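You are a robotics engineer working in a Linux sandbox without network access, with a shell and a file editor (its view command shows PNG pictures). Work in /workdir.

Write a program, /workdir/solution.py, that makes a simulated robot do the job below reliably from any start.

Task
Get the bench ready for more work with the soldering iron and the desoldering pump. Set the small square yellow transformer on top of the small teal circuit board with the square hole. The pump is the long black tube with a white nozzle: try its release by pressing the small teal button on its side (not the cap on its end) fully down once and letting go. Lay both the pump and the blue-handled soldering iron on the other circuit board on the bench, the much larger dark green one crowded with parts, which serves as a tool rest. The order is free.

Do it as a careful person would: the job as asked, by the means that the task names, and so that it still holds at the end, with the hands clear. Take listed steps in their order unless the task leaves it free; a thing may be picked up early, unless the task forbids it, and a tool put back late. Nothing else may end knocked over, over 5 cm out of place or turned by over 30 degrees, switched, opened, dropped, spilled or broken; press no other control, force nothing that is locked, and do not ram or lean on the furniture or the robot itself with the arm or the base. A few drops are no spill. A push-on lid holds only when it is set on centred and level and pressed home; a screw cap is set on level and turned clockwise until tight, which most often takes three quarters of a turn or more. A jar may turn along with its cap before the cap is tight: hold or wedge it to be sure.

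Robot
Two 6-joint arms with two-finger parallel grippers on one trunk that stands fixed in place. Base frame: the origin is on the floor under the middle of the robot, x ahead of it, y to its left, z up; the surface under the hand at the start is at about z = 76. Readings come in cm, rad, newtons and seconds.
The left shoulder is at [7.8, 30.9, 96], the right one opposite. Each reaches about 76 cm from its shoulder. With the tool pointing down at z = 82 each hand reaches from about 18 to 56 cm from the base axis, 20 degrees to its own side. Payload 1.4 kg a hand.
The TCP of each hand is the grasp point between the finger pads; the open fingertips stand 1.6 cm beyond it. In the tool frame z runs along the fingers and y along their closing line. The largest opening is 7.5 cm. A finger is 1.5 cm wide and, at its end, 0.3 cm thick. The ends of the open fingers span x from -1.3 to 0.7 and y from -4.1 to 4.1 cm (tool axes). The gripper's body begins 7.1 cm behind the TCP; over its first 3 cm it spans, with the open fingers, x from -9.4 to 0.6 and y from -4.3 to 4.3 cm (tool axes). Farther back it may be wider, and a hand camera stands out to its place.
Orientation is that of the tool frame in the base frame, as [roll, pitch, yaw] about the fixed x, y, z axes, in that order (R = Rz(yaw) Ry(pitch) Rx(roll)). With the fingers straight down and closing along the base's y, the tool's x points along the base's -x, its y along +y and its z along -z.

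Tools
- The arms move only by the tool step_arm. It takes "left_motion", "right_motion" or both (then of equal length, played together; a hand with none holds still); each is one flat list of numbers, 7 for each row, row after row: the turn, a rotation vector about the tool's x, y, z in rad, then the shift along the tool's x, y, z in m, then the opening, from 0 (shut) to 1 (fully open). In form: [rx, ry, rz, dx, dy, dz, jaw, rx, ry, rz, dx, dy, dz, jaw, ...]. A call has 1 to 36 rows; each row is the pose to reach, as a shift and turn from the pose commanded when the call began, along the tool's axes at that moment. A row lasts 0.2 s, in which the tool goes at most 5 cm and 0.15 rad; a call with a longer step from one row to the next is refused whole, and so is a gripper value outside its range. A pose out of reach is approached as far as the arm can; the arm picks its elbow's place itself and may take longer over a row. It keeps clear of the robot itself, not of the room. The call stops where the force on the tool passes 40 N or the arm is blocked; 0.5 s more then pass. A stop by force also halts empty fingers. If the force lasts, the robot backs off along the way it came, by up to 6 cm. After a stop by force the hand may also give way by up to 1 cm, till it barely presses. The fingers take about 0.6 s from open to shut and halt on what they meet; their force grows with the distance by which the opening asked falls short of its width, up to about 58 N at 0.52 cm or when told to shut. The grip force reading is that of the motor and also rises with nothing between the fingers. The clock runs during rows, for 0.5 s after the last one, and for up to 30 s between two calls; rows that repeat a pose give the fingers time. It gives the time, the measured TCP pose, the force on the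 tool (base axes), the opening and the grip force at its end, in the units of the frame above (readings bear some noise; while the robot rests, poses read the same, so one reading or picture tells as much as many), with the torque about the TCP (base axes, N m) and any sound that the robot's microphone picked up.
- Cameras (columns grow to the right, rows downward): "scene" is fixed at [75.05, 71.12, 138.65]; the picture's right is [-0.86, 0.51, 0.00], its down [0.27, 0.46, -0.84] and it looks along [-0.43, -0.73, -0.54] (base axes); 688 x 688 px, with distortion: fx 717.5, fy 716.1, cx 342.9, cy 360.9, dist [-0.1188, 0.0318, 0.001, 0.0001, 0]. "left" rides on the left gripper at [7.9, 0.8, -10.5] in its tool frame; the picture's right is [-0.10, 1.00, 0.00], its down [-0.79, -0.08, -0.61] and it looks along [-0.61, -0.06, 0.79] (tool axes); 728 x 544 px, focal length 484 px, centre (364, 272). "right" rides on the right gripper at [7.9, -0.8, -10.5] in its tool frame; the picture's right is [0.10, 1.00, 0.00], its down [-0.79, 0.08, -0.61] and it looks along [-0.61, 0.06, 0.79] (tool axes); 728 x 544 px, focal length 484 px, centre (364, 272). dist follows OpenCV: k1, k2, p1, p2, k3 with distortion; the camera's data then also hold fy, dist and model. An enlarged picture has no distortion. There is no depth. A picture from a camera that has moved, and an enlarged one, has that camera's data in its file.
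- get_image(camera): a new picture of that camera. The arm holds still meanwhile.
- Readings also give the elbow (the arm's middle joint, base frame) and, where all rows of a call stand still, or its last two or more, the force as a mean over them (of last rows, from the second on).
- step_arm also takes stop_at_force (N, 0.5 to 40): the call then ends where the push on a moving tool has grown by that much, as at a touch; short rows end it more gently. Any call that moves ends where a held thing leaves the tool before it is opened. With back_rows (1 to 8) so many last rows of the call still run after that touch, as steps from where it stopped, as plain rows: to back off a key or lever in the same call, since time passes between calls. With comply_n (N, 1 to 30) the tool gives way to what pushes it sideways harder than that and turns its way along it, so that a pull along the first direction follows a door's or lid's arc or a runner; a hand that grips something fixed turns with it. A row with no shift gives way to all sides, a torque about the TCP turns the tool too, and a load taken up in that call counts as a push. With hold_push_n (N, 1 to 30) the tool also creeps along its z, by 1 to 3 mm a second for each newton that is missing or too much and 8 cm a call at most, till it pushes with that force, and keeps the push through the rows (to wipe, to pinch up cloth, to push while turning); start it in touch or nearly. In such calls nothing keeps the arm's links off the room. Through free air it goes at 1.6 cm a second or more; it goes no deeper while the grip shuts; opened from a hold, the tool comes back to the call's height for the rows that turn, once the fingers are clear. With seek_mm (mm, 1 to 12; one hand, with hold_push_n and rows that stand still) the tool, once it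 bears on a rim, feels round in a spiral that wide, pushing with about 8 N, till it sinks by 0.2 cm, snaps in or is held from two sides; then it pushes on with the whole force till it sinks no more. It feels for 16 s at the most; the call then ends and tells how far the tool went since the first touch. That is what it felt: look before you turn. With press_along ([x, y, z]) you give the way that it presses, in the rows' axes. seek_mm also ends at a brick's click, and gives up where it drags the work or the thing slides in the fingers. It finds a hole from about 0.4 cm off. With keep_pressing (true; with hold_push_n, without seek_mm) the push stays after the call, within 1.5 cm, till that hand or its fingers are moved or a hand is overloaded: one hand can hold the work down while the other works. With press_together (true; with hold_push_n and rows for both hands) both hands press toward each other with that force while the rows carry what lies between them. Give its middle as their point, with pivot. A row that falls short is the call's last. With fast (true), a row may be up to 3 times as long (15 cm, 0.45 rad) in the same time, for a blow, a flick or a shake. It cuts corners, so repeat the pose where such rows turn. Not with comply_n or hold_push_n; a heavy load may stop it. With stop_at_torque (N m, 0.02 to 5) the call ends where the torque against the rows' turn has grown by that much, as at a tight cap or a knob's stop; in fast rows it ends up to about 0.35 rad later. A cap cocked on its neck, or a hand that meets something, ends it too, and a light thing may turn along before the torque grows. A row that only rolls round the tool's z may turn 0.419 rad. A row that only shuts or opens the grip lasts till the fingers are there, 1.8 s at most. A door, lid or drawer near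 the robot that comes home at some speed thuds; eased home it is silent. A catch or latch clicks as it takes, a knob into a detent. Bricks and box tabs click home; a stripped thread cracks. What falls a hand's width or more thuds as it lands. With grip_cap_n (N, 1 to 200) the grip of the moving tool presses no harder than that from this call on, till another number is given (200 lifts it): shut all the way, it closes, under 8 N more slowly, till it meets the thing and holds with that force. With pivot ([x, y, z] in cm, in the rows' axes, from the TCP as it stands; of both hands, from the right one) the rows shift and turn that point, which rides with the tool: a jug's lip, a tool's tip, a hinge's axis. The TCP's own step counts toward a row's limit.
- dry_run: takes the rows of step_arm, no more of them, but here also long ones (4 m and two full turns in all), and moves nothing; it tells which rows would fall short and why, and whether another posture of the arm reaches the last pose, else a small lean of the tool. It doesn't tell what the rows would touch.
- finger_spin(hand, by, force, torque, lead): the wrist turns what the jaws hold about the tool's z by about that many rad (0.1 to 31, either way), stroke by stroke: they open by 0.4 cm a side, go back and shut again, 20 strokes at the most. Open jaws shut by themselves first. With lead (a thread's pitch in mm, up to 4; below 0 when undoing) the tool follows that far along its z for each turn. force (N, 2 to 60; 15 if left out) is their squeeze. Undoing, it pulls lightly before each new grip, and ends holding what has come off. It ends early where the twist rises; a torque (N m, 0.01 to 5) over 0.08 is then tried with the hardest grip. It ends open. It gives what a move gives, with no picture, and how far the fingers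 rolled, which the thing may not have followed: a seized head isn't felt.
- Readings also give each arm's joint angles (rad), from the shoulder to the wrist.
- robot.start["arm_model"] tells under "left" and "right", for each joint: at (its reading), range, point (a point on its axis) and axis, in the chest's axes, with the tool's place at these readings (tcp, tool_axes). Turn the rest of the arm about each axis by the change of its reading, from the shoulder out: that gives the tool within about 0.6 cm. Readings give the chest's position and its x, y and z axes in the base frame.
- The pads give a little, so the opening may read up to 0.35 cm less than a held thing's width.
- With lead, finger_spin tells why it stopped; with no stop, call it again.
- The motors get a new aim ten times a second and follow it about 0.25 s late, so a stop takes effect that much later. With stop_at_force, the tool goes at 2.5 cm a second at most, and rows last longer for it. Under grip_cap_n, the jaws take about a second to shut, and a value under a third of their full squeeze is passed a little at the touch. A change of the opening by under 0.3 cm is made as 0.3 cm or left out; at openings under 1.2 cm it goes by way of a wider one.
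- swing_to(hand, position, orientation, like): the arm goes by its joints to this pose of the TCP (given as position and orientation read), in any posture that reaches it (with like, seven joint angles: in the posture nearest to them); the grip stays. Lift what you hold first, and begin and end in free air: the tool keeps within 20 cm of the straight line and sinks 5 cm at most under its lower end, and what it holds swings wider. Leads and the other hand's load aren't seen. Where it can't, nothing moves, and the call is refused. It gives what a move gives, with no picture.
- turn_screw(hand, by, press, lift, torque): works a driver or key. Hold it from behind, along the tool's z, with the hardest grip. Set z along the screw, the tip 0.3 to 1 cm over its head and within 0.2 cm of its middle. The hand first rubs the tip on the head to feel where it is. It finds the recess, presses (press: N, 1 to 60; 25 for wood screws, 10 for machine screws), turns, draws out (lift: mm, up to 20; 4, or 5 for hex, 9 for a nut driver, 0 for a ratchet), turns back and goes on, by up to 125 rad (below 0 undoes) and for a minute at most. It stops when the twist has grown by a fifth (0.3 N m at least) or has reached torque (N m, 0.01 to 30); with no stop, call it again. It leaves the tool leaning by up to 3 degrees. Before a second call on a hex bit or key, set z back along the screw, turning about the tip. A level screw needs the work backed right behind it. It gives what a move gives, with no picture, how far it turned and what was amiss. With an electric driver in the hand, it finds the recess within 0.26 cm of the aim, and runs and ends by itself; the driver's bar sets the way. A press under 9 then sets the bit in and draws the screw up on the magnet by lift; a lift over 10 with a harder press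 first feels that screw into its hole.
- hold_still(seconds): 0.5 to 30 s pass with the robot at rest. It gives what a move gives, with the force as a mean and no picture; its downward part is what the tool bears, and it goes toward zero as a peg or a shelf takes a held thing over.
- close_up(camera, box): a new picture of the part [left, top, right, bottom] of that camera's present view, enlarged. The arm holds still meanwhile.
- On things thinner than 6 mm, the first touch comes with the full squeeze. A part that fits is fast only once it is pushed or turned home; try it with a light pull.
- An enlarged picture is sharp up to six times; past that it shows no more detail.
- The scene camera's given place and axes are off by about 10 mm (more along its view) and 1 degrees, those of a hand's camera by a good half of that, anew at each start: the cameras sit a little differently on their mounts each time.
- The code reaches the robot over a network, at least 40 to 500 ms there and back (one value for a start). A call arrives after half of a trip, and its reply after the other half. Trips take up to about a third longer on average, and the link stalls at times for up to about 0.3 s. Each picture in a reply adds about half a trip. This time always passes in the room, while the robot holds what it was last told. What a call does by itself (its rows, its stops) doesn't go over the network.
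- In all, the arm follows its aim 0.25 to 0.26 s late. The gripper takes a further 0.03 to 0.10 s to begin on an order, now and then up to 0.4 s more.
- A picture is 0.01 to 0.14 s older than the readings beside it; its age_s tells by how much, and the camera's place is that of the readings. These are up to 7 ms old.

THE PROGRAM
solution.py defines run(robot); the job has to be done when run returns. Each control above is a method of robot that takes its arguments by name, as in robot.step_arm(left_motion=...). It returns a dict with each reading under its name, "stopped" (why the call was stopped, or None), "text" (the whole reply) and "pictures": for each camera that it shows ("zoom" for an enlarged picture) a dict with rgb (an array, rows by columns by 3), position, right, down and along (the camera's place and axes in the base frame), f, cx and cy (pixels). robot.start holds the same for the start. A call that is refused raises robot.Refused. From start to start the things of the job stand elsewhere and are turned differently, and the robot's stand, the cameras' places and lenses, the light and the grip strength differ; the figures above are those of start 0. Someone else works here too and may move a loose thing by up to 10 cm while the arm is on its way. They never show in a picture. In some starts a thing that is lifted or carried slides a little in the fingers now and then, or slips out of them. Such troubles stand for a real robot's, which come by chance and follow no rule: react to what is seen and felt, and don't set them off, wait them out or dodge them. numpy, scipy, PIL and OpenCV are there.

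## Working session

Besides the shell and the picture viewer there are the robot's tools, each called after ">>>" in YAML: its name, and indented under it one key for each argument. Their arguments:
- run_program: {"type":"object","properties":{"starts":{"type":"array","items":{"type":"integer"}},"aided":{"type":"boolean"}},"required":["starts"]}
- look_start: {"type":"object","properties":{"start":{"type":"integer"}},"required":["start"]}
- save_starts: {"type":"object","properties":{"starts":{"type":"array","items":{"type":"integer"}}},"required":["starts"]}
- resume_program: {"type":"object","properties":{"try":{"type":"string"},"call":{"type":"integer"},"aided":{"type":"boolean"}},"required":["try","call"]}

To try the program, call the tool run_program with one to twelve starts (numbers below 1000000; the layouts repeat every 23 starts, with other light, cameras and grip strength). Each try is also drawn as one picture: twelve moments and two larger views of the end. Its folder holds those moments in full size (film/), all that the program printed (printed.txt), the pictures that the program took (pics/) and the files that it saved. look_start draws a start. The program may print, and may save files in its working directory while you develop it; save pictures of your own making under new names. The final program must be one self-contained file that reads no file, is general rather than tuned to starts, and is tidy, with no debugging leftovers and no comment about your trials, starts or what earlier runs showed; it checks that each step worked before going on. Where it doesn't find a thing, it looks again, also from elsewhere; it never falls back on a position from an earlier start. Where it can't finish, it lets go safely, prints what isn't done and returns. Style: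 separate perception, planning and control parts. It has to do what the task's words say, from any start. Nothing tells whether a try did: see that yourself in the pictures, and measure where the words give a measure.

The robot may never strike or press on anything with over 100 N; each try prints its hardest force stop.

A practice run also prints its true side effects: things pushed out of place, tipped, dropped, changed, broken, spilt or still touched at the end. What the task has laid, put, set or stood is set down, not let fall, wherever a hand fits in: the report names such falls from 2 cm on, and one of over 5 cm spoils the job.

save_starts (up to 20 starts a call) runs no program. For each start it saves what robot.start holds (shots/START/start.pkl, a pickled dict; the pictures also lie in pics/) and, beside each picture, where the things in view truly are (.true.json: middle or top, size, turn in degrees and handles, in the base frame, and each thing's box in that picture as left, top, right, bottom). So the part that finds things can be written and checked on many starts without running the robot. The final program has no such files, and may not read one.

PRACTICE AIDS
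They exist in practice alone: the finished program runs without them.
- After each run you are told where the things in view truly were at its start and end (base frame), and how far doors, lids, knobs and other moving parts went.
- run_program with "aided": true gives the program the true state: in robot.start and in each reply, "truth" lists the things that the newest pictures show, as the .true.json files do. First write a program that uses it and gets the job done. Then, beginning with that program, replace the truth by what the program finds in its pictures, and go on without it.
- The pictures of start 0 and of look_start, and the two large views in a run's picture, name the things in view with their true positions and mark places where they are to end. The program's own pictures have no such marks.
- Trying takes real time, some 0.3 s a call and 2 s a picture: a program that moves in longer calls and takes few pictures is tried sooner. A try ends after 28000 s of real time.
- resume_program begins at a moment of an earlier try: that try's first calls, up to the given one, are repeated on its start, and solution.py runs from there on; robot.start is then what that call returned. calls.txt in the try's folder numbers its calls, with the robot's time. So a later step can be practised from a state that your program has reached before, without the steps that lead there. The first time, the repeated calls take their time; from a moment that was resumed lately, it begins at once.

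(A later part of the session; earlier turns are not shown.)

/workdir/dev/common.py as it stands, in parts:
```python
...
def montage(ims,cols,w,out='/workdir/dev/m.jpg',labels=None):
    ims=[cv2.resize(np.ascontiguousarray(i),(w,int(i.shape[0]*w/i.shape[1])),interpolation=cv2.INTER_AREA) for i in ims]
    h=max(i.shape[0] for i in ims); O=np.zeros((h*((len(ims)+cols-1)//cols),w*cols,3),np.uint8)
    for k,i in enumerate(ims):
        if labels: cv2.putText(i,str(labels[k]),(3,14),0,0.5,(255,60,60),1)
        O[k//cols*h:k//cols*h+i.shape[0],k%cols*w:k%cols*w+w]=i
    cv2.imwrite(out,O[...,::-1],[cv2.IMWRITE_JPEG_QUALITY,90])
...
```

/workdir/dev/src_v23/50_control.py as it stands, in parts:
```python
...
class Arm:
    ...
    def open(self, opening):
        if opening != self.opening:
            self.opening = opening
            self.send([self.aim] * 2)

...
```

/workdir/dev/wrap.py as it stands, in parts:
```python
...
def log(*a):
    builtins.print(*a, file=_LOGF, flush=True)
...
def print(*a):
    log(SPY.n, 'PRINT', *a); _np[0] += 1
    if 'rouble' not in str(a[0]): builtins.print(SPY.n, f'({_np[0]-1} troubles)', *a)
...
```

```bash
cd /workdir; cat src/40_plan.py src/20_camera.py
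```

```text
# ----------------------------------------------------------------------------------------------
# Planning
# ----------------------------------------------------------------------------------------------

# Where along each thing the fingers may take it, with costs: clear of the wheel, the hot end and the button.
GRIP_SPOTS = {IRON: {0.3: 0.0, 1.0: 0.3, -0.7: 0.2, -2.2: 0.7, -3.6: 1.3},
              PUMP: {1.0: 0.0, 2.5: 0.3, 4.0: 0.6, 5.5: 1.0}, TRANSFORMER: {0.0: 0.0}}
BUTTON_SPAN = 3.0
MOST_TWIST = 20 * DEG
APPROACH_GAP = 2.0
PAD_MIDDLE = -0.5
TIP_CLEARANCE = 0.2
HOVER = 3.5
CARRY_HEIGHT = {IRON: 4.5, PUMP: 4.5, TRANSFORMER: 3.3}
HOP_HEIGHT = 7.0
RUN_IN = 9.0
SIDE_STEP = 4.5
CORD_BEND = np.array([[-13.5, 0, 0, 0]])
TRAVEL_HEIGHT = 6.0
TOOL_LANE = 2.7
PARKING = {IRON: (46, -8), PUMP: (45, 5), TRANSFORMER: (40, 14)}
# A flat part of the teal board, clear of its hole and its raised solder joints.
TRANSFORMER_SPOT = np.array([2.0, 0.6, 0.0])


@cache
def hand_balls(opening):
    """Balls (x, y, z, radius) in the tool frame that cover the fingers, the hand and its camera."""
    balls = []
    for z, radius in ((1.45, 0.22), (0.5, 0.35), (-0.7, 0.45), (-2.0, 0.65), (-3.6, 0.95), (-5.5, 1.25)):
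        for x in np.linspace(0.55 - 0.7 * radius, 0.88 * z - 2.1 + 0.7 * radius, 4):
            balls += [(x, side * (opening / 2 + radius), z, radius) for side in (-1, 1)]
    balls += [(x, y, -8.5, 2.2) for x in (-1.4, -4.4, -7.4) for y in (-5, -2.5, 0, 2.5, 5)]
    balls += [(-4.4, 0, -12, 3.8), (-4.4, 0, -16.5, 5.5), (-4.4, 0, -20, 5.5), (-4.4, 0, -24, 5.0)]
    return np.array(balls + [(3.5, 0, -11, 1.0), (8.3, 0, -11, 1.8)])


def gap_to_bench(balls):
    return (balls[:, 2] - balls[:, 3]).min() - BENCH_Z


def steps(first, last, step):
    """Angles from `first` to `last` degrees."""
    return np.arange(first, last + step / 2, step) * DEG


def strain(model, tool):
    """A cost that grows as the hand turns from the way its arm points."""
    return 0.3 * (wrap(tool_angles(tool)[0] - model.bearing(tool[:3, 3])) / (90 * DEG)) ** 4


def cheapest(what, options, *surcharges):
    """The best option, led by its whole cost. Options begin with a first cost, to which the surcharges add."""
    queue = sorted((option[0], index, 0) for index, option in enumerate(options))
    while queue and queue[0][0] < np.inf:
        cost, index, paid = heapq.heappop(queue)
        if paid == len(surcharges):
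            return (cost, *options[index][1:])
        heapq.heappush(queue, (cost + surcharges[paid](*options[index][1:]), index, paid + 1))
    raise StepFailed(f"there is no way to {what}")


def only_if(condition):
    return 0.0 if condition else np.inf


def cost_of(plan, *arguments):
    try:
        return plan(*arguments)[0]
    except StepFailed:
        return np.inf


@dataclass(frozen=True)
class Grip:
    """Where a hand takes a thing: how far along it, facing its front or back, how it leans and stands back.

    `offset` is how far from the thing's axis, along the thing's z, the middle between the fingers lies.
    """

    along: float
    facing: float
    pitch: float
    roll: float
    offset: float = 0.0
    setback: float = 0.0

    @cached_property
    def pose(self):
        """The tool's pose in the thing's frame."""
        return self.on(np.eye(4))

    @property
    def twist(self):
        """The hand's lean about the thing's own x axis."""
        return self.roll * np.cos(self.facing)

    def on(self, thing):
        """The tool's pose on a lying thing."""
        middle = transform(thing, [self.along, 0, self.offset])
        pad = tool_pose(middle, yaw_of(thing[:3, 0]) + self.facing, self.pitch, self.roll)
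        return pad @ pose_of((-PAD_MIDDLE, 0, -self.setback))

    def deepest(self, name, opening):
        """This grip with the fingertips just over what the thing lies on."""
        tips = placed(replace(self, setback=0.0).pose, hand_balls(opening)[:8])
        rise = TIP_CLEARANCE - SIZE[name][2] / 2 - (tips[:, 2] - tips[:, 3]).min()
        return replace(self, setback=rise / np.cos(self.pitch) / np.cos(self.roll))


@dataclass
class Handling:
    """What a hand is to do with a thing.

    `spots` gives the cost of each place along it that the fingers may take, and `width` its width there. `goals`
    are the poses in which it may be laid down, with their costs; with none it stays where it is. The twists tell
    how the hand should lean about its length when it takes it and when it lets go. `offset` is that of the grip.
    """

    name: str
    spots: dict
    width: float
    goals: list
    first_twist: float = 0.0
    last_twist: float = 0.0
    offset: float = 0.0


def plan_rise(model, tool, height=TRAVEL_HEIGHT):
    """The pose to which a low hand is drawn up so that all of it is this high over the bench."""
    low = max(0, height - gap_to_bench(placed(tool, hand_balls(FULL_OPENING))))
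    poses = (moved(backed(tool, back * low), low * (1 + back * tool[2, 2]) * UP) for back in (0.5, 1.0, 0.0))
    return next((pose for pose in poses if model.reaches(pose, slack=0)), tool)


def plan_vantages(model, target, distance, turns):
    """Poses from which the hand's camera sees the target just above the fingers."""
    poses = []
    ahead = pose_of(np.array([-7.9, 0, 10.5]) - distance * np.array([-np.sin(29 * DEG), 0, np.cos(29 * DEG)]))
    for turned in turns:
        for lean in sorted(steps(-20, 45, 5), key=abs):
            pitch, roll = lean * np.cos(turned), -lean * np.sin(turned)
            pose = tool_pose(target, model.bearing(target) + turned, pitch, roll) @ ahead
            pose = moved(pose, max(0, TRAVEL_HEIGHT - gap_to_bench(placed(pose, hand_balls(FULL_OPENING)))) * UP)
            if model.reaches(pose):
                poses.append(pose)
                break
    return poses


def plan_grasp(models, handling, places):
    """The cost of this handling, with the best hand and grip for it."""
    name, thing, opening = handling.name, places[handling.name], handling.width + APPROACH_GAP
    others = {other: pose for other, pose in without(places, name).items() if not lies_on(thing, other, pose, 0)}
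    balls, options = hand_balls(opening), []
    for facing, pitch, roll in itertools.product((0, np.pi), steps(-20, 40, 5), steps(-25, 25, 5)):
        shape = Grip(0.0, facing, pitch, roll, handling.offset).deepest(name, opening)
        for along, cost in handling.spots.items():
            grip = replace(shape, along=along)
            tool = grip.on(thing)
            gap = gap_to_things(placed(tool, balls), others)
            cost += (pitch / (30 * DEG)) ** 2 + ((grip.twist - handling.first_twist) / (10 * DEG)) ** 2
            cost += 2 * max(0, 1 - gap) + 40 * max(0, 0.3 - gap)
            options += [(cost + strain(model, tool) + 0.3 * (hand == "left"), hand, grip)
                        for hand, model in models.items() if model.may_reach(tool)]

    @cache
    def next_step(hand, grip):
        return cost_of(plan_set_down, models[hand], handling, grip) if handling.goals else 0.0

    def reach(hand, grip):
        tool = grip.on(thing)
        return only_if(models[hand].reaches(tool, backed(tool, HOVER), moved(tool, CARRY_HEIGHT[name] * UP)))

    def outlook(hand, grip):
        plain = Grip(min(handling.spots, key=handling.spots.get), grip.facing, grip.pitch, 0.0)
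        return np.clip(next_step(hand, plain) - 1.0, 0, 20)

    def proof(hand, grip):
        return max(0, next_step(hand, grip) - outlook(hand, grip) - 1.5)

    return cheapest(f"grasp the {name}", options, outlook, reach, proof)


def parking_places(name, places, sights):
    """Poses, with their costs, in which the thing may wait on the bench, clear of all else and easy to take."""
    options = []
    for x, y, yaw in itertools.product(range(40, 53, 3), range(-16, 25, 3), steps(0, 330, 30)):
        pose = level_pose((x, y, BENCH_Z + SIZE[name][2] / 2), yaw)
        cost = 2 * max(0, 4 - gap_to_things(body_balls(name, pose), without(places, name)))
        cost += 0.12 * norm(pose[:2, 3] - PARKING[name]) + abs(wrap(yaw - yaw_of(places[name][:3, 0]))) / np.pi
        options.append((cost + 30 * clutter(sights, name, places[name], pose), pose))
    options = heapq.nsmallest(80, options, key=lambda option: option[0])
    return [(cost - options[0][0], pose) for cost, pose in options]


def resting_places(name, places):
    """Poses in which the thing may lie on its board, with costs that keep the iron's cord off the pump."""
    board = places[GOALS[name]]
    board = moved(board, (BENCH_Z + SURFACE[GOALS[name]] + SIZE[name][2] / 2 - board[2, 3]) * UP)
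    if name == TRANSFORMER:
        poses = [board @ level_pose(TRANSFORMER_SPOT, yaw) for yaw in steps(0, 270, 90)]
        origin = places[name][:3, 3] + [RUN_IN / 2, 0, 0]
        return [(2 * abs(unit(origin - pose[:3, 3]) @ pose[:3, 1]), pose) for pose in poses]
    options = []
    for yaw, lane in itertools.product(steps(0, 345, 15), TOOL_LANE * np.linspace(-1.75, 1.75, 15)):
        pose = board @ level_pose((0, 0, 0), yaw) @ pose_of((0, lane, 0))
        cost = 3 * abs(np.sin(yaw)) + 0.8 * abs(abs(lane) - TOOL_LANE)
        cost += 4 * max(0, 2.4 - gap_to_things(body_balls(name, pose), without(places, name, *SURFACE)))
        if name == IRON:
            start = yaw_of(places[IRON][:3, 0])
            cost += abs(wrap(yaw_of(pose[:3, 0]) - start)) / np.pi + 0.7 * pose[1, 0]
            cost += 0.1 * (pose[:3, 3] - board[:3, 3]) @ [-1, 1, 0]
        elif not lies_on(places.get(IRON, np.eye(4)), GREEN_BOARD, board):
            cost += 0.1 * (pose[:3, 3] - board[:3, 3]) @ [1, 1, 0]
        options.append((cost, pose))
    return options


def plan_set_down(model, handling, grip):
    """The cost of laying the held thing down in one of its goals, and the tool's pose when it lies there."""
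    options = []
    shapes = [replace(grip, roll=roll).deepest(handling.name, handling.width) for roll in steps(-25, 25, 5)]
    for (cost, pose), shape in itertools.product(handling.goals, shapes):
        tool = pose @ shape.pose
        if cost < 8 and model.may_reach(tool):
            options.append((cost + ((shape.twist - handling.last_twist) / (10 * DEG)) ** 2 + strain(model, tool), tool))
    return cheapest(f"set the {handling.name} down", options,
                    lambda tool: only_if(model.reaches(tool, moved(tool, 5 * UP))))


def room_behind_iron(places):
    """The gap between the bend of the iron's cord and the light things that it could drag along."""
    return gap_to_things(placed(levelled(places[IRON]), CORD_BEND), without(places, IRON, PUMP, GREEN_BOARD))


def plan_lift(model, name, tool, places):
    """The poses on the way up. The iron is first drawn forward if its cord may lie under a board's edge."""
    thing = levelled(places[name])
    rise = (BENCH_Z + CARRY_HEIGHT[name] + SIZE[name][2] / 2 - thing[2, 3]) * UP
    for draw in (4.0, 3.0, 2.0) if name == IRON and room_behind_iron(places) < 2.5 else ():
        ahead = moved(tool, draw * thing[:3, 0])
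        gap = gap_to_things(body_balls(name, moved(thing, draw * thing[:3, 0])), without(places, name))
        if gap > 0.5 and model.reaches(ahead, moved(ahead, rise), slack=0):
            return [moved(tool, 0.6 * UP), moved(ahead, 0.8 * UP), moved(ahead, rise)]
    return [moved(tool, rise)]


def plan_carry(model, name, start, end, places):
    """The poses on the way to `end`.

    The transformer comes over its board's edge pins first, lest a fall tip it. The pump comes up to the iron
    from the side, lest its cap hook the cord. The iron leaves sideways if its cord would be pushed into something.
    """
    entries = []
    if name == TRANSFORMER:
        entries = [moved(end, way * RUN_IN * heading(tool_angles(end)[0])) for way in (-1, 1)]
        entries.sort(key=lambda pose: separation(pose, start)[0])
    elif name == PUMP and IRON in places and separation(end, places[IRON])[0] < 4 * TOOL_LANE:
        entries = [moved(end, way * SIDE_STEP * heading(tool_angles(end)[0] + np.pi / 2)) for way in (-1, 1)]
        entries.sort(key=lambda pose: -separation(pose, places[IRON])[0])
    elif name == IRON and room_behind_iron(places) < 6:
        line, forward = model.line(start, end, 1.0), levelled(places[IRON])[:3, 0]
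        middle = line[len(line) // 2]
        retreat = max(0, (start - middle)[:3, 3] @ forward)
        entries = [moved(middle, part * retreat * forward) for part in (1.0, 0.75, 0.5, 0.25)]
        entries = [pose for pose in entries if model.reaches(pose, slack=0.03)]
    return [entry for entry in entries[:1] if model.reaches(entry, slack=0)] + [end]


def plan_hop(model, start, end, iron, snag):
    """The poses on a way to `end` that takes the iron's rear high over a snag and so lifts the cord clear of it."""
    over = moved(start, (snag - transform(iron, IRON_REAR)) * [1, 1, 0])
    line = model.line(over, end, 1.0)
    line = [moved(pose, HOP_HEIGHT * UP) for pose in line[:2 * len(line) // 3]
            if model.reaches(moved(pose, -CARRY_HEIGHT[IRON] * UP), moved(pose, HOP_HEIGHT * UP))]
    return line[:1] + line[-1:] + [end]


def laying(name, places):
    """Takes the thing to its board."""
    return Handling(name, GRIP_SPOTS[name], GRIP_WIDTH[name], resting_places(name, places))


def parking(name, places, sights, roll=0.0):
    """Takes the thing to a handy place on the bench, and rolls it by this much on the way."""
    twist = np.clip(roll / 2, -MOST_TWIST, MOST_TWIST)
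    return Handling(name, GRIP_SPOTS[name], GRIP_WIDTH[name], parking_places(name, places, sights), -twist, twist)


def turning(name, places, grip, tool):
    """Lays the held thing down under the hand, across the way it lay, which takes it off a cord that was under it."""
    pad, goals = transform(tool, [PAD_MIDDLE, 0, grip.setback]), []
    for angle in steps(-105, 105, 15):
        pose = level_pose((*pad[:2], BENCH_Z + SIZE[name][2] / 2), yaw_of(places[name][:3, 0]) + angle)
        pose = pose @ pose_of((-grip.along, 0, 0))
        gap = gap_to_things(body_balls(name, pose), without(places, name))
        goals.append((7 * (1 - abs(np.sin(angle))) + 2 * max(0, 2.5 - gap), pose))
    return Handling(name, {}, GRIP_WIDTH[name], goals)


def button_slant(pump):
    """How far the pump is rolled from where its button points straight sideways."""
    return wrap(roll_of(pump) - np.pi / 2, np.pi)


def squeezing(places):
    """Takes the lying pump with one pad on its button and the other on the tube behind it."""
    return Handling(PUMP, {BUTTON[0]: 0.0}, BUTTON_SPAN, [], button_slant(places[PUMP]) / 2, offset=0.27)


# ----------------------------------------------------------------------------------------------
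# Perception: pictures and calibration
# ----------------------------------------------------------------------------------------------

# Edges of a fully open finger in the tool frame, with the number of samples on each.
FINGER_EDGES = [
    ((0.52, 3.89, 1.60), (0.25, 3.80, 1.73), 4), ((0.25, 3.80, 1.73), (-0.80, 3.75, 1.45), 8),
    ((-0.80, 3.75, 1.45), (-4.32, 3.92, -2.56), 30), ((0.52, 3.89, 1.60), (0.53, 4.08, 1.54), 4),
    ((0.53, 4.08, 1.54), (0.55, 4.53, -1.17), 16), ((0.55, 4.53, -1.17), (0.58, 5.76, -4.20), 24),
    ((0.47, 4.08, -5.48), (-0.72, 4.12, -5.43), 10), ((0.50, 3.78, 0.59), (0.53, 4.10, -4.91), 16),
]
FINGER_HULL = np.array([(0.6, 3.7, 1.7), (0.6, 4.1, 1.7), (-0.9, 3.7, 1.6), (0.6, 6.2, -4.8),
                        (0.6, 6.3, -7.0), (0.6, 4.0, -7.0), (-7.5, 4.0, -6.0), (-7.5, 5.0, -6.0)])
PALM_HULL = np.array(list(itertools.product((0.8, -9.4), (-7.0, 7.0), (-6.0, -9.0))))
MIRROR = np.array([1.0, -1.0, 1.0])


def disc(radius):
    size = 2 * int(round(radius)) + 1
    return cv2.getStructuringElement(cv2.MORPH_ELLIPSE, (size, size))


def sample(image, pixels, outside=0.0):
    return map_coordinates(image, [pixels[..., 1], pixels[..., 0]], order=1, cval=outside)


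class View:
    """A hand camera's picture, placed in the base frame by the arm's calibration."""

    def __init__(self, picture, hand, model, angles, opening):
        self.rgb = np.ascontiguousarray(picture["rgb"])
        self.hand, self.model, self.angles, self.opening = hand, model, angles, opening
        self.focal = picture["f"]
        self.centre = np.array([picture["cx"], picture["cy"]]) - 0.5
        axes = np.array([picture["right"], picture["down"], picture["along"]]).T
        read_camera = pose_of(picture["position"], turn(turn_vector(axes)))
        self.read_mount = inverse(model.read_pose(angles)) @ read_camera
        self.place()

    def place(self):
        self.mount = self.read_mount @ self.model.mount_error
        self.tool = self.model.true_pose(self.angles)
        self.camera = self.tool @ self.mount
        self.eye = self.camera[:3, 3]

    def project(self, points, camera=None):
        local = transform(inverse(self.camera if camera is None else camera), points)
        return local[..., :2] / np.maximum(local[..., 2:], 0.1) * self.focal + self.centre

    def shows(self, points):
        return sample(self.free, self.project(points)) > 0

    def local_rays(self, pixels):
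        flat = (np.asarray(pixels, float) - self.centre) / self.focal
        return np.concatenate([flat, np.ones_like(flat[..., :1])], axis=-1)

    def on_level(self, pixels, z):
        """Where the pixels' rays meet the level z."""
        rays = self.local_rays(pixels) @ self.camera[:3, :3].T
        return self.eye + rays * (z - self.eye[2]) / np.minimum(rays[..., 2:], -1e-3)

    def from_above(self, image, corner, size, scale, z):
        """The image laid on the level z; rows run along x and columns along y from `corner`."""
        lens = np.array([[self.focal, 0, self.centre[0]], [0, self.focal, self.centre[1]], [0, 0, 1]])
        grid = np.column_stack([[0, 1 / scale, 0], [1 / scale, 0, 0], np.r_[corner[:2], z] - self.eye])
        warp = lens @ self.camera[:3, :3].T @ grid
        rows, columns = int(size[0] * scale), int(size[1] * scale)
        flat = cv2.warpPerspective(image, warp, (columns, rows), flags=cv2.WARP_INVERSE_MAP | cv2.INTER_LINEAR)
        depth = warp[2, 0] * np.arange(columns) + warp[2, 1] * np.arange(rows)[:, None] + warp[2, 2]
        flat[depth < 2] = 0
        return flat

    @cached_property
    def free(self):
        """1 where the hand itself does not fill the picture."""
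        mask = np.ones(self.rgb.shape[:2], np.uint8)
        finger = FINGER_HULL - [0, (FULL_OPENING - self.opening) / 2, 0]
        for hull in (finger, finger * MIRROR, PALM_HULL):
            cv2.fillConvexPoly(mask, cv2.convexHull(self.project(hull, self.mount).astype(np.int32)), 0)
        return cv2.erode(mask, disc(2))


def small_pose(values):
    return pose_of(values[:3], turn(values[3:] * DEG))


class FingerFit:
    """Finds the open fingers as the edges that all of a hand's pictures have in common."""

    def __init__(self, views):
        self.view = views[0]
        points = np.vstack([np.linspace(a, b, 2 * n + 1)[1::2] for a, b, n in FINGER_EDGES])
        tangents = np.vstack([[np.subtract(b, a)] * n for a, b, n in FINGER_EDGES])
        self.points, tangents = np.vstack([points, points * MIRROR]), np.vstack([tangents, tangents * MIRROR])
        edges = np.percentile([self.edge_strength(view) for view in views], 30, axis=0).astype(np.float32)
        ridges = cv2.GaussianBlur(edges, (0, 0), 1.5) - cv2.GaussianBlur(edges, (0, 0), 6)
        wide = cv2.GaussianBlur(np.maximum(ridges, 0), (0, 0), 4)
        local = transform(inverse(self.view.read_mount), self.points[::2])
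        shifts = np.array(list(itertools.product(np.arange(-2.1, 2.11, 0.15), repeat=3)))
        scores = np.concatenate([sample(wide, self.view.project(local - some[:, None], np.eye(4))).mean(axis=1)
                                 for some in np.array_split(shifts, 20)])
        self.error = np.r_[shifts[scores.argmax()], 0, 0, 0]
        for reach in (10, 7, 5, 4):
            mount = self.view.read_mount @ small_pose(self.error)
            pixels = self.view.project(self.points, mount)
            self.normals = unit(self.view.project(self.points + 0.01 * tangents, mount) - pixels)[:, ::-1] * [1, -1]
            steps = np.arange(-reach, reach + 0.1, 0.25)
            profile = sample(ridges, pixels[:, None] + self.normals[:, None] * steps[:, None])
            self.found = pixels + self.normals * steps[profile.argmax(axis=1), None]
            self.seen = profile.max(axis=1) > 0.05
            self.error = least_squares(self.misses, self.error, loss="soft_l1").x

    @staticmethod
    def edge_strength(view):
        image = np.log(cv2.GaussianBlur(view.rgb.astype(np.float32), (0, 0), 1.2) + 10)
        slope = np.sqrt((cv2.Sobel(image, -1, 1, 0) ** 2 + cv2.Sobel(image, -1, 0, 1) ** 2).sum(axis=2))
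        return slope / (slope + 0.3)

    def misses(self, error):
        pixels = self.view.project(self.points, self.view.read_mount @ small_pose(error))
        return np.r_[np.sum((pixels - self.found) * self.normals, axis=1) * self.seen, error / 0.45]


def flat_features(view, middle, span, z):
    """The places and descriptors of features in a square of the picture laid on the level z."""
    scale, corner = 14, middle - span / 2

    def flat(image):
        return view.from_above(image, corner, (span, span), scale, z)

    grey = cv2.createCLAHE(3, (6, 6)).apply(cv2.cvtColor(view.rgb, cv2.COLOR_RGB2GRAY))
    mask = cv2.erode(flat(view.free), disc(7))
    keys, descriptors = cv2.SIFT_create(1500, contrastThreshold=0.02).detectAndCompute(flat(grey), mask)
    places = [[corner[0] + key.pt[1] / scale, corner[1] + key.pt[0] / scale, z] for key in keys]
    return np.reshape(places, (-1, 3)), descriptors


def pair_features(first, second, reach):
    """Pairs of places, at most `reach` apart, whose features look alike."""
    (places_a, marks_a), (places_b, marks_b) = first, second
    matches = cv2.BFMatcher().knnMatch(marks_a, marks_b, k=2) if min(len(places_a), len(places_b)) > 2 else []
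    pairs = np.reshape([(places_a[best.queryIdx], places_b[best.trainIdx]) for best, rival in matches
                        if best.distance < 0.78 * rival.distance], (-1, 2, 3))
    return pairs[norm(pairs[:, 0] - pairs[:, 1]) < reach]


def near_boards(view):
    smooth = cv2.GaussianBlur(view.rgb.astype(np.float32), (0, 0), 3)
    return cv2.dilate((smooth[..., 1] > 1.15 * smooth[..., 0]).astype(np.uint8), disc(25))


def match_views(views):
    """For features seen twice: both views' numbers, both rays, and whether it lies on the bare bench."""
    features = [flat_features(view, view.eye + 20 * view.camera[:3, 2], 60, BENCH_Z) for view in views]
    boards, found = [near_boards(view) for view in views], []
    for i, j in itertools.combinations(range(len(views)), 2):
        pairs = pair_features(features[i], features[j], 12)
        if len(pairs) < 12:
            continue
        pairs = pairs[np.flatnonzero(cv2.findHomography(pairs[:, 0, :2], pairs[:, 1, :2], cv2.RANSAC, 0.8)[1])]
        if len(pairs) < 10:
            continue
        first, second = views[i].project(pairs[:, 0]), views[j].project(pairs[:, 1])
        bare = sample(boards[i], first) == 0
        for group in (np.flatnonzero(bare), np.flatnonzero(~bare)):
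            found += [(i, j, views[i].local_rays(first[k]), views[j].local_rays(second[k]), bare[k])
                      for k in group[::len(group) // 30 + 1]]
    return [np.array(column) for column in zip(*found)]


def calibrate(models, views):
    """Fits joint offsets, sag and camera mounts so that all views agree on the bench top."""
    fingers = {hand: FingerFit([view for view in views if view.hand == hand]) for hand in HANDS}
    for view in views:
        view.model.mount_error = small_pose(fingers[view.hand].error)
        view.place()
    matches = match_views(views)
    if not matches or len(matches[0]) < 100:
        raise StepFailed("the hand cameras see too little of the bench")
    first, second, rays_first, rays_second, bare = matches
    torques = [view.model.gravity_torques(view.angles) for view in views]
    usual = np.array([0, 0, 0, 0, 0, 0, 0.04, 0.08, 0.7, 0, 0, 0])
    spread = np.array([1.5, 0.8, 0.8, 3.0, 2.0, 3.0, 0.04, 0.06, 0.3, 0.6, 0.6, 0.6])
    play = np.array([0, 0, 0, 0, 0.25 * DEG, 0])

    def adopt(values):
        for hand, own in zip(HANDS, values[:36].reshape(2, 18)):
            models[hand].offsets = own[:6] * DEG
            models[hand].softness = np.array([0, own[6], own[7], own[8], own[8], 0]) * DEG
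            models[hand].base_shift = own[9:12]
            models[hand].mount_error = small_pose(own[12:])

    def camera_of(view, torque, loose):
        model = view.model
        tool = model.read_pose(view.angles + model.offsets + model.softness * torque + play * loose)
        return moved(tool, model.base_shift) @ view.read_mount @ model.mount_error

    def on_bench(cameras, rays):
        slopes = np.einsum("nij,nj->ni", cameras[:, :3, :3], rays)
        slopes = slopes[:, :2] / np.maximum(-slopes[:, 2:], 0.1)
        heights = cameras[:, 2, 3] - BENCH_Z
        return cameras[:, :2, 3] + slopes * heights[:, None], slopes, heights * (1 + norm(slopes) ** 2) ** 0.75

    def misses(values, tolerance):
        adopt(values)
        cameras = np.array([camera_of(*given) for given in zip(views, torques, values[36:])])
        a, slope_a, range_a = on_bench(cameras[first], rays_first)
        b, slope_b, range_b = on_bench(cameras[second], rays_second)
        gap = (a - b) * (views[0].focal / np.hypot(range_a, range_b))[:, None]
        parallax = unit(slope_a - slope_b)
        pixels = np.r_[gap[:, 0] * parallax[:, 1] - gap[:, 1] * parallax[:, 0], np.sum(gap * parallax, axis=1)[bare]]
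        parts = [0.7 * np.sign(pixels) * np.sqrt(np.log1p((pixels / tolerance) ** 2)), values[36:]]
        for hand, own in zip(HANDS, values[:36].reshape(2, 18)):
            parts += [(own[:12] - usual) / spread, np.arcsinh(fingers[hand].misses(own[12:]))]
        return np.concatenate(parts)

    values = np.r_[usual, fingers["left"].error, usual, fingers["right"].error, np.zeros(len(views))]
    for tolerance in (15.0, 3.0, 0.7):
        values = least_squares(misses, values, args=(tolerance,), max_nfev=10, ftol=1e-4).x
    adopt(values)
    for view in views:
        view.place()
```

```bash
cd /workdir/dev; cat common.py; cat wrap.py; cat py; ls ../runs/038_start1400 | head -20; grep -h DATA ../runs/038_*/log.txt | wc -l; grep -h DATA ../runs/038_start1400/log.txt | head -3 | cut -c1-300; rm -rf ../runs/*/pics
```

```text
import glob,pickle,sys,time,os
_src=''.join(open(f).read() for f in sorted(glob.glob('/workdir/src/[0-9]*.py')))
open('/workdir/dev/_sol.py','w').write(_src)
from _sol import *
import _sol
np.set_printoptions(precision=2, suppress=True, linewidth=200)
def load_old(run,cal=True):
    st=pickle.load(open(run+'/start.pkl','rb')); L=[l for l in pickle.load(open(run+'/log.pkl','rb')) if l['cam']!='scene']
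    M={h:ArmModel(st,h) for h in HANDS}
    if cal:
        for h,v in pickle.load(open(run+'/cal.pkl','rb')).items(): M[h].offsets,M[h].softness,M[h].base_shift,M[h].mount_error=v
    V=[View(l['pic'],l['cam'],M[l['cam']],np.array(l['state'][l['cam']+'_joint angles'])[ArmModel.JOINTS],l['state'][l['cam']+'_width']) for l in L]
    T={}
    for l in L: T.update({x['name']:x for x in l['truth']})
    return M,V,T
NAMES={IRON:'soldering iron',PUMP:'desoldering pump',TRANSFORMER:'small transformer',GREEN_BOARD:'wide green scrap board',TEAL_BOARD:'power circuit board'}
SC=[]
_bo=_sol.best_of
def _best(c,l):
    SC[:]=sorted([round(float(x[0]),2) for x in c])[::-1][:3]; return _bo(c,l)
_sol.best_of=_best
def err(name,p,T):
    t=T[NAMES[name]]
    return np.r_[p[:3,3]-t['centre'],wrap(yaw_of(p[:3,0])-t['yaw']*DEG,np.pi if name in(GREEN_BOARD,TRANSFORMER) else 2*np.pi)/DEG]
def load(run):
    """models, {call: view}, {call: truth}"""
    if not run.startswith('/'): run='/workdir/runs/'+run
    if os.path.exists(run+'/cal.pkl'):
        M,V,T=load_old(run); return M,dict(enumerate(V)),{i:T for i in range(len(V))}
    D=pickle.load(open(run+'/log.pkl','rb'))
    M={h:ArmModel(D['start'],h) for h in HANDS}
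    for h,v in D['cal'].items(): M[h].offsets,M[h].softness,M[h].base_shift,M[h].mount_error=v
    V={};T={}
    for c in D['calls']:
        T[c['n']]=c['truth']
        if c.get('cam') in HANDS:
            h=c['cam']; f=f"{run}/v{c['n']:03d}.jpg"
            if not os.path.exists(f) or c["n"]>900: continue
            V[c['n']]=View(dict(c['pic'],rgb=cv2.imread(f)[...,::-1]),h,M[h],np.array(c['state'][h+'_joint angles'])[ArmModel.JOINTS],c['state'][h+'_width'])
    return M,V,T
def montage(ims,cols,w,out='/workdir/dev/m.jpg',labels=None):
    ims=[cv2.resize(np.ascontiguousarray(i),(w,int(i.shape[0]*w/i.shape[1])),interpolation=cv2.INTER_AREA) for i in ims]
    h=max(i.shape[0] for i in ims); O=np.zeros((h*((len(ims)+cols-1)//cols),w*cols,3),np.uint8)
    for k,i in enumerate(ims):
        if labels: cv2.putText(i,str(labels[k]),(3,14),0,0.5,(255,60,60),1)
        O[k//cols*h:k//cols*h+i.shape[0],k%cols*w:k%cols*w+w]=i
    cv2.imwrite(out,O[...,::-1],[cv2.IMWRITE_JPEG_QUALITY,90])
def find(name,S,floor=76.1):
    return BoardMap(name,S).find() if name in SURFACE else find_thing(name,S,floor)
import json
def layout(s):
    st=pickle.load(open(f'/workdir/shots/{s}/start.pkl','rb')); T={}
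    for k in (s,s+23,s-23):
        for f in glob.glob(f'/workdir/shots/{k}/pics/*.true.json'):
            for t in json.load(open(f))['things']: T.setdefault(t['name'],t)
    P={n:level_pose(T[k]['centre'],T[k]['yaw']*DEG) for n,k in NAMES.items() if k in T}
    z=-np.array(T['pump release button']['axis']); x=P[PUMP][:3,0]; y=unit(np.cross(z,x)); P[PUMP][:3,:3]=np.c_[x,y,np.cross(x,y)]
    return {h:ArmModel(st,h) for h in HANDS},P
def show(t): return f'({t[0,3]:.0f},{t[1,3]:.0f},{t[2,3]:.1f}|'+','.join(f'{a:.0f}' for a in tool_angles(t)/DEG)+')'
def showg(g): return f'G({g.along:.1f},{g.facing/DEG:.0f},{g.pitch/DEG:.0f},{g.roll/DEG:.0f})'


# ---- practice only ----
import pickle, time, traceback
np.set_printoptions(precision=2, suppress=True, linewidth=220)
_LOGF = open('log.txt', 'w')
def log(*a):
    builtins.print(*a, file=_LOGF, flush=True)
class _Spy:
    def __init__(s, robot):
        s.r = robot; s.start = robot.start; s.Refused = robot.Refused; s.n = 0; s.calls = []; s.last = robot.start; s.truth = {}
        s.note(robot.start)
    def note(s, rep):
        for t in rep.get('truth') or []: s.truth[t['name']] = t
    def get_image(s, camera):
        rep = s.r.get_image(camera=camera); s.n += 1; s.note(rep)
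        rep['pictures'][camera]['n'] = s.n
        s.calls.append(dict(n=s.n, cam=camera, pic={k: v for k, v in rep['pictures'][camera].items() if k != 'rgb'}, state={k: v for k, v in s.last.items() if k not in ('pictures', 'truth', 'arm_model')}, truth=dict(s.truth)))
        log(f'   [{s.n}] picture {camera}')
        cv2.imwrite(f'v{s.n:03d}.jpg', rep['pictures'][camera]['rgb'][..., ::-1], [cv2.IMWRITE_JPEG_QUALITY, 98, cv2.IMWRITE_JPEG_SAMPLING_FACTOR, cv2.IMWRITE_JPEG_SAMPLING_FACTOR_444])
        return rep
    def step_arm(s, **kw):
        rep = s.r.step_arm(**kw); s.n += 1; s.last = rep; s.note(rep)
        for h in HANDS:
            if h + '_motion' in kw:
                m = kw[h + '_motion']
                log(f"   [{s.n}] t{rep['time']:.0f} {h[0]} rows{len(m)//7} jaw{m[-1]*7.5:.1f}", {k: v for k, v in kw.items() if 'motion' not in k} or '', np.array(rep[h + '_position']), 'F', np.array(rep[h + '_ft_force']), 'w', rep[h + '_width'], rep[h + '_gripper_force'], rep['stopped'] or '', rep.get('sound') or '', 'OOR' if 'out of reach' in rep['text'] else '')
                if kw.get('grip_cap_n') == BUTTON_FORCE: log(s.n, 'SQUEEZE', rep[h + '_width'], rep[h + '_gripper_force'], {k: v for k, v in s.truth.get('pump release button', {}).items() if k not in ('name', 'box', 'size')})
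        s.calls.append(dict(n=s.n, text=rep['text'][:1500], truth=dict(s.truth)))
        return rep
    def __getattr__(s, k):
        f = getattr(s.r, k)
        def g(**kw):
            s.n += 1; rep = f(**kw); s.note(rep); s.last = rep; log(f'   [{s.n}]', k, rep['time'], rep['stopped']); return rep
        return g
_MODELS = {}
_cal = calibrate
def calibrate(models, views):
    t = time.process_time(); _cal(models, views); _MODELS.update(models)
    log('calibrated', round(time.process_time() - t, 1), *[m.offsets / DEG for m in models.values()])
_run = run
def run(robot):
    global SPY
    SPY = _Spy(robot)
    try:
        _run(SPY)
    except Exception:
        log(traceback.format_exc()); print(traceback.format_exc()[-200:])
    pickle.dump(dict(start={k: v for k, v in robot.start.items() if k != 'pictures'}, calls=SPY.calls, cal={h: (m.offsets, m.softness, m.base_shift, m.mount_error) for h, m in _MODELS.items()}), open('log.pkl', 'wb'))
    log('cpu', time.process_time())
_NAMES={IRON:'soldering iron',PUMP:'desoldering pump',TRANSFORMER:'small transformer',GREEN_BOARD:'wide green scrap board',TEAL_BOARD:'power circuit board'}
def _f(v):
    if isinstance(v, np.ndarray) and v.shape == (4, 4):
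        return f'({v[0,3]:.2f},{v[1,3]:.2f},{v[2,3]:.2f}|y{yaw_of(v[:3,0])/DEG:.0f} e{np.arcsin(v[2,0])/DEG:.0f} r{np.arctan2(v[2,1],v[2,2])/DEG:.0f})'
    if isinstance(v, np.ndarray) and v.ndim == 1: return f'{v[0]:.1f}..{v[-1]:.1f}#{len(v)}' if len(v) else '-'
    if isinstance(v, Grip): return f'G({v.along:.1f},{v.facing/DEG:.0f},{v.pitch/DEG:.0f},{v.roll/DEG:.0f})'
    if isinstance(v, (tuple, list)): return '[' + ' '.join(map(_f, v)) + ']'
    if isinstance(v, float): return f'{v:.2f}'
    return str(v)
_SC = []
_bo = best_of
def best_of(c, l):
    _SC[:] = sorted([round(float(x[0]), 2) for x in c])[::-1][:1]; return _bo(c, l)
_depth = [0]
def _roll():
    T = SPY.truth
    if 'pump release button' not in T: return None
    z = -np.array(T['pump release button']['axis']); y = T['desoldering pump']['yaw'] * DEG
    return round(np.arctan2(z[0] * np.sin(y) - z[1] * np.cos(y), z[2]) / DEG)
def _trace(owner, name, extra=None):
    f = getattr(owner, name) if owner else globals()[name]
    def g(*a, **k):
        _depth[0] += 1; t = time.process_time()
        try: r = f(*a, **k)
        finally: _depth[0] -= 1
        if _depth[0] == 0:
            n = next((x for x in a if isinstance(x, str) and x in _NAMES), PUMP if 'pump' in name else None)
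            tr = SPY.truth.get(_NAMES.get(n)) if 'plan' not in name else None
            log(f'{SPY.n} {name}', n or '', _f(r), extra(a, r) if extra else '', _SC if 'plan' not in name else '', ('true', tr['centre'], tr['yaw'], *([_roll()] if n == PUMP else [])) if tr else '', f'{time.process_time()-t:.1f}s')
        return r
    if owner: setattr(owner, name, g)
    else: globals()[name] = g
for _n in ('plan_grasp', 'plan_set_down', 'track_thing', 'is_in_place', 'track_board', 'cord_passes'): _trace(None, _n)
_trace(Job, 'note', lambda a, r: _f(a[0].places.get(a[1])))
_trace(Arm, 'settle'); _trace(Arm, 'lower', lambda a, r: _f(a[0].pose))
import builtins
_np = [0]
def print(*a):
    log(SPY.n, 'PRINT', *a); _np[0] += 1
    if 'rouble' not in str(a[0]): builtins.print(SPY.n, f'({_np[0]-1} troubles)', *a)
_mv = Arm.move
def _move(self, *poses, **k):
    _mv(self, *poses, **k); log('   [ miss', self.pose[:3,3]-poses[-1][:3,3], 'lead', (self.aim-self.angles)/DEG)
Arm.move = _move
_st = Arm.settle
def _settle(self, pose, tol):
    try: _st(self, pose, tol)
    finally: log('   [ settled', self.pose[:3,3]-pose[:3,3])
Arm.settle = _settle
_lw = Arm.lower
def _lower(self, most):
    a = self.pose; r = _lw(self, most); log(SPY.n, 'lowered', self.pose[:3,3]-a[:3,3], r); return r
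Arm.lower = _lower
_fo = Arm.follow
def _follow(self, way):
    _fo(self, way)
    if self.load: log('   [ drag', self.pose[:3,3]-self.model.true_pose(way[-1])[:3,3])
Arm.follow = _follow
#!/bin/bash
cd /workdir/dev; OMP_NUM_THREADS=1 OPENBLAS_NUM_THREADS=1 PYTHONPATH=.:$PYTHONPATH python "$@"
calls.txt
film
film.png
log.pkl
log.txt
pics
printed.txt
solution.py
v005.jpg
v007.jpg
v009.jpg
v011.jpg
v013.jpg
v015.jpg
v017.jpg
v019.jpg
v021.jpg
v023.jpg
v025.jpg
v027.jpg
148
DATA {'n0': 159, 'n1': 161, 'plain': False, 'before': (121, 16), 'during': (121, 15), 'w': 2.29, 'F': 47.9, 'fresh': True, 'now': 0.2, 'pose': [[-0.0493495798153175, -0.39078110192390036, -0.9191598062095588, 49.29110625413235], [-0.9986264374880203, 0.03552466399068369, 0.038512810833979026, 23.768
DATA {'n0': 187, 'n1': 189, 'plain': True, 'before': (121, 17), 'during': (121, 16), 'w': 2.29, 'F': 48.6, 'fresh': True, 'now': 0.2, 'pose': [[-0.027511966789609425, -0.6264937081076, -0.7789407714229349, 49.27360670649787], [-0.9996078804031069, 0.013178541424291172, 0.024706506874422045, 23.71386
DATA {'n0': 250, 'n1': 252, 'plain': True, 'before': (121, 22), 'during': (120, 20), 'w': 2.29, 'F': 49.0, 'fresh': True, 'now': 0.2, 'pose': [[0.5002720187680371, -0.3470391328157375, -0.7932791107373579, 42.16295838737207], [-0.8654771680255184, -0.1728836430835596, -0.4701707323735548, 10.8533772
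```

```bash
cd /workdir/dev; cat > sq2.py <<'E'
import glob,re,sys
from numpy import float64
import numpy as np
R=[]
for f in sorted(glob.glob('/workdir/runs/%s_*/log.txt'%(sys.argv[1] if len(sys.argv)>1 else '038'))):
    for l in open(f):
        if l.startswith('DATA'):
            d=eval(l[5:]); d['run']=f.split('/')[-2]; R.append(d)
if __name__=='__main__':
    R.sort(key=lambda d:d['before'][1])
    print(' | '.join(f"{d['before'][1]}>{d['during'][1]} {d['w']} {d['now'] if d['fresh'] else '?'}{'p' if d['plain'] else ''}" for d in R))
    print([ (d['run'][-4:],d['n0'],d['before'],d['during'],d['w'],d['now'],d['plain']) for d in R if d['now']<0.2 or not d['fresh']])
E
./py sq2.py; grep -h PRINT ../runs/038_*/log.txt | grep -i trouble
```

```text
-52>-56 2.07 0.12 | -52>-56 2.05 0.11 | -46>-52 2.09 0.19 | -42>-44 2.15 0.2 | -41>-46 2.15 0.2 | -39>-43 2.15 0.2 | -37>-41 2.19 0.2 | -36>-39 2.18 0.2 | -35>-38 2.21 0.2 | -34>-39 2.18 0.2 | -33>-36 2.21 0.2 | -27>-29 2.24 0.2 | -25>-29 2.24 0.2 | -16>-18 2.29 0.2 | -15>-17 2.28 0.2p | -13>-12 2.28 0.2p | -13>-13 2.31 0.2p | -13>-11 2.28 0.2p | -13>-14 2.31 0.2p | -13>-16 2.29 0.2 | -11>-11 2.3 0.2 | -11>-12 2.3 0.2p | -11>-11 2.3 0.2 | -9>-10 2.31 0.2 | -6>-5 2.26 0.2 | -6>-4 2.26 0.2 | -5>-8 2.28 0.2 | -3>-3 2.28 0.2 | -3>8 2.31 0.2 | -3>12 2.3 0.2 | -1>0 2.28 0.2p | -1>-1 2.24 0.2p | 4>4 2.26 0.2p | 4>-15 2.31 0.2 | 4>4 2.3 0.2p | 5>7 2.3 0.2p | 6>6 2.28 0.2 | 6>6 2.29 0.2 | 7>23 2.29 0.2p | 9>13 2.32 0.2 | 10>9 2.28 0.2 | 10>9 2.28 0.2 | 11>10 2.3 0.2 | 11>9 2.24 0.2 | 12>9 2.29 0.2 | 12>9 2.24 0.2 | 14>14 2.29 0.2p | 14>15 2.29 0.2 | 14>16 2.3 0.2p | 14>15 2.3 0.2p | 14>15 2.3 0.2 | 14>16 2.28 0.2p | 14>17 2.28 0.2p | 14>16 2.28 0.2p | 14>14 2.28 0.2p | 14>14 2.3 0.2 | 14>15 2.3 0.2p | 14>16 2.32 0.2p | 15>16 2.31 0.2p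 | 15>15 2.31 0.2p | 15>17 2.3 0.2p | 15>15 2.3 0.2p | 16>15 2.29 0.2 | 16>0 2.26 0.2 | 16>15 2.29 0.2 | 16>15 2.28 0.2 | 16>15 2.3 0.2p | 16>16 2.11 -0.0 | 17>16 2.29 0.2p | 17>16 2.31 0.2p | 19>20 2.29 0.2p | 19>24 2.26 0.2 | 19>23 2.28 0.2 | 20>20 2.29 0.2p | 20>23 2.28 0.2p | 20>23 2.29 0.2 | 20>21 2.29 0.2 | 20>23 2.28 0.2 | 20>22 2.26 0.2p | 21>14 2.29 0.2p | 22>20 2.29 0.2p | 22>24 2.24 0.2p | 22>21 2.31 0.2 | 22>22 2.26 0.2 | 23>23 2.28 0.2 | 24>27 2.26 0.2 | 24>26 2.26 0.2 | 24>27 2.24 0.2 | 24>26 2.24 0.2p | 24>27 2.24 0.2 | 24>27 2.24 0.2p | 25>27 2.24 0.2 | 25>28 2.24 0.2p | 26>28 2.26 0.2 | 26>28 2.24 0.2 | 27>28 2.23 0.2 | 27>27 2.26 0.2 | 27>28 2.22 0.2p | 27>27 2.24 0.2 | 27>28 2.26 0.2p | 29>31 2.23 0.2 | 29>32 2.23 0.2 | 29>32 2.22 0.2 | 30>31 2.23 0.2 | 30>33 2.23 0.2 | 30>32 2.21 0.2 | 31>31 2.22 0.2 | 31>31 2.22 0.2 | 31>33 2.22 0.2 | 32>33 2.18 0.2 | 33>46 2.11 -0.0 | 34>38 2.23 0.2 | 34>38 2.21 0.2 | 34>37 2.18 0.2 | 34>37 2.2 0.2 | 35>36 2.18 0.2 | 35>29 2.22 0.2 | 35>38 2.19 0.2 | 36>39 2.2 0.2 | 36>37 2.18 0.2 | 36>39 2.18 0.2 | 36>37 2.18 0.2 | 36>38 2.22 0.2 | 39>44 2.05 -0.0 | 39>42 2.18 0.2 | 39>44 2.15 0.2 | 41>44 2.14 0.2 | 41>44 2.14 0.2 | 41>45 2.11 0.2 | 41>45 2.15 0.2 | 44>45 2.11 -0.0 | 44>44 2.08 -0.0 | 44>44 2.05 -0.0 | 45>48 2.12 -0.0 | 45>45 2.08 -0.0 | 46>46 2.07 -0.0 | 46>44 2.04 -0.0 | 46>44 2.11 -0.0 | 46>49 2.11 0.03 | 46>44 2.05 -0.0 | 46>46 2.07 -0.0 | 49>50 2.09 -0.0 | 49>49 2.05 -0.0 | 50>52 2.1 -0.0 | 51>50 2.11 -0.0 | 51>52 2.11 -0.0 | 52>50 2.08 -0.0 | 52>51 2.1 -0.0
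[('1408', 236, (59, -52), (54, -56), 2.07, 0.12, False), ('1408', 312, (59, -52), (54, -56), 2.05, 0.11, False), ('1408', 363, (59, -46), (54, -52), 2.09, 0.19, False), ('1408', 745, (122, 16), (121, 16), 2.11, -0.0, False), ('1404', 231, (103, 33), (115, 46), 2.11, -0.0, False), ('1405', 633, (119, 39), (124, 44), 2.05, -0.0, False), ('1400', 422, (119, 44), (120, 45), 2.11, -0.0, False), ('1400', 887, (119, 44), (119, 44), 2.08, -0.0, False), ('1405', 604, (119, 44), (119, 44), 2.05, -0.0, False), ('1403', 414, (-119, 45), (-123, 48), 2.12, -0.0, False), ('1405', 192, (119, 45), (120, 45), 2.08, -0.0, False), ('1401', 362, (-121, 46), (-121, 46), 2.07, -0.0, False), ('1402', 585, (121, 46), (120, 44), 2.04, -0.0, False), ('1402', 776, (122, 46), (119, 44), 2.11, -0.0, False), ('1404', 786, (121, 46), (124, 49), 2.11, 0.03, False), ('1405', 522, (121, 46), (119, 44), 2.05, -0.0, False), ('1406', 224, (121, 46), (121, 46), 2.07, -0.0, False), ('1404', 443, (119, 49), (121, 50), 2.09, -0.0, False), ('1405', 689, (119, 49), (119, 49), 2.05, -0.0, False), ('1403', 723, (-119, 50), (-121, 52), 2.1, -0.0, False), ('1400', 506, (121, 51), (120, 50), 2.11, -0.0, False), ('1404', 864, (121, 51), (122, 52), 2.11, -0.0, False), ('1403', 262, (-121, 52), (-120, 50), 2.08, -0.0, False), ('1403', 387, (-121, 52), (-120, 51), 2.1, -0.0, False)]
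134 PRINT Trouble the fingers are 0.0 cm apart and do not hold the desoldering pump
330 PRINT Trouble the left arm stopped: stopped in row 7 (left hand): the held thing left the tool; the commanded pose is now the measured one
71 PRINT Trouble: something holds the right hand back
292 PRINT Trouble the left arm stopped: stopped in row 7 (left hand): the held thing left the tool; the commanded pose is now the measured one
70 PRINT Trouble: the right arm stopped: stopped in row 7 (right hand): the held thing left the tool; the commanded pose is now the measured one
199 PRINT Trouble the right arm stopped: stopped in row 7 (right hand): the held thing left the tool; the commanded pose is now the measured one
463 PRINT Trouble the right arm stopped: stopped in row 7 (right hand): the held thing left the tool; the commanded pose is now the measured one
496 PRINT Trouble the right arm stopped: stopped in row 7 (right hand): the held thing left the tool; the commanded pose is now the measured one
77 PRINT Trouble: the right arm stopped: stopped in row 4 (right hand): the held thing left the tool; the commanded pose is now the measured one
```

```bash
cd /workdir/dev; grep -v '^   \[ ' ../runs/038_start1408/log.txt | awk '/^   \[72[0-9]\]/,/n1.: 747/' | cut -c1-220 | tail -32; cat > sq3.py <<'E'
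from common import *
from sq2 import R
import sq2
R.sort(key=lambda d:d['before'][1])
sel=[d for d in R if d['run'].endswith('1408') and d['n0']==745]+[R[i] for i in np.linspace(0,len(R)-1,23).astype(int)]
ims=[cv2.imread(f"/workdir/runs/{d['run']}/v{d['n0']:03d}.jpg")[170:400,240:490,::-1] for d in sel]
montage(ims,6,250,labels=[f"{d['before']} {d['w']}" for d in sel])
E
./py sq3.py
```

```text
   [727] t1270 l rows11 jaw7.5  [44.15  2.64 91.28] F [ 2.2 -1.3 -0.1] w 7.5 0.0   
   [728] picture left
728 note desoldering pump True (49.67,2.59,77.25|y97 e1 r109) [0.7] ('true', [51.0, 3.7, 77.1], 98.0, 122) 0.9s
728 plan_grasp  [2.24 left G(-2.9,180,40,-15)]    0.2s
   [729] t1277 l rows24 jaw7.5  [52.54  5.13 87.74] F [-8.2  1.1 -0.8] w 7.5 0.1   
   [730] t1279 l rows5 jaw7.5  [52.32  4.03 84.59] F [-4.3  1.7 -0.2] w 7.5 0.0   
   [731] picture left
731 track_thing desoldering pump (49.67,2.59,77.25|y97 e1 r109)  [0.33] ('true', [51.0, 3.7, 77.1], 98.0, 122) 0.1s
   [732] t1281 l rows2 jaw5.0  [52.29  4.07 84.47] F [-7.4  3.1  0.4] w 5.0 0.0   
   [733] t1285 l rows13 jaw5.0  [52.25  1.75 78.46] F [-2.3  1.6  0.6] w 5.0 0.1   
   [734] t1286 l rows2 jaw5.0  [52.31  1.73 78.38] F [ 7.  -1.7  0.6] w 5.0 0.0   
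734 settle  None  [0.33]  0.0s
   [735] picture left
735 track_thing desoldering pump (49.67,2.53,77.25|y97 e1 r109)  [0.2] ('true', [51.0, 3.7, 77.1], 98.0, 122) 0.1s
   [736] t1287 l rows2 jaw5.0  [51.9   1.89 78.39] F [-5.   2.2  0.5] w 5.0 0.1   
   [737] t1289 l rows2 jaw5.0  [52.19  1.54 78.56] F [-7.2  3.1  0.1] w 5.0 0.1   
   [738] t1290 l rows2 jaw5.0  [52.3   1.78 78.42] F [11.5 -3.6 -0.3] w 5.0 0.1   
738 settle  None  [0.2]  0.0s
   [739] t1291 l rows2 jaw3.7  [52.28  1.81 78.25] F [ 7.3 -2.2  0.8] w 3.69 0.0   
   [740] t1292 l rows2 jaw3.7  [52.    1.64 78.4 ] F [-4.8  1.2  1.7] w 3.7 0.0   
   [741] t1294 l rows2 jaw3.7  [51.96  1.61 78.21] F [-7.9  3.1  2.5] w 3.69 0.1   
741 settle  None  [0.2]  0.0s
   [742] t1295 l rows2 jaw3.7  [51.97  1.64 78.21] F [0.7 0.6 3.5] w 3.69 0.2   
   [743] t1296 l rows2 jaw3.7  [51.94  1.61 78.17] F [-5.   2.7  3.1] w 3.69 0.1   
   [744] t1297 l rows1 jaw3.7  [52.09  1.66 78.27] F [ 2.8 -0.7  0.2] w 3.69 0.0   
744 lower  True (50.39,1.17,78.20|y110 e-39 r-160) [0.2]  0.0s
744 lowered [0.15 0.05 0.11] True
   [745] picture left
   [746] t1300 l rows6 jaw0.0 {'grip_cap_n': 50} [52.17  1.6  78.33] F [ 5.1 -1.6 -0.1] w 2.11 51.2   
746 SQUEEZE 2.11 51.2 {'centre': [52.8, 0.9, 76.5], 'handles': [[53.0, 1.0, 76.4]], 'moves': 'slides', 'axis': [-0.85, -0.11, 0.51], 'now': -0.0, 'shut_open': [0.0, 0.2]}
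   [747] picture left
DATA {'n0': 745, 'n1': 747, 'plain': False, 'before': (122, 16), 'during': (121, 16), 'w': 2.11, 'F': 51.2, 'fresh': True, 'now': -0.0, 'pose': [[-0.1257504503162807, 0.32984644916097, 0.9356217955034781, 49.672847359397
```

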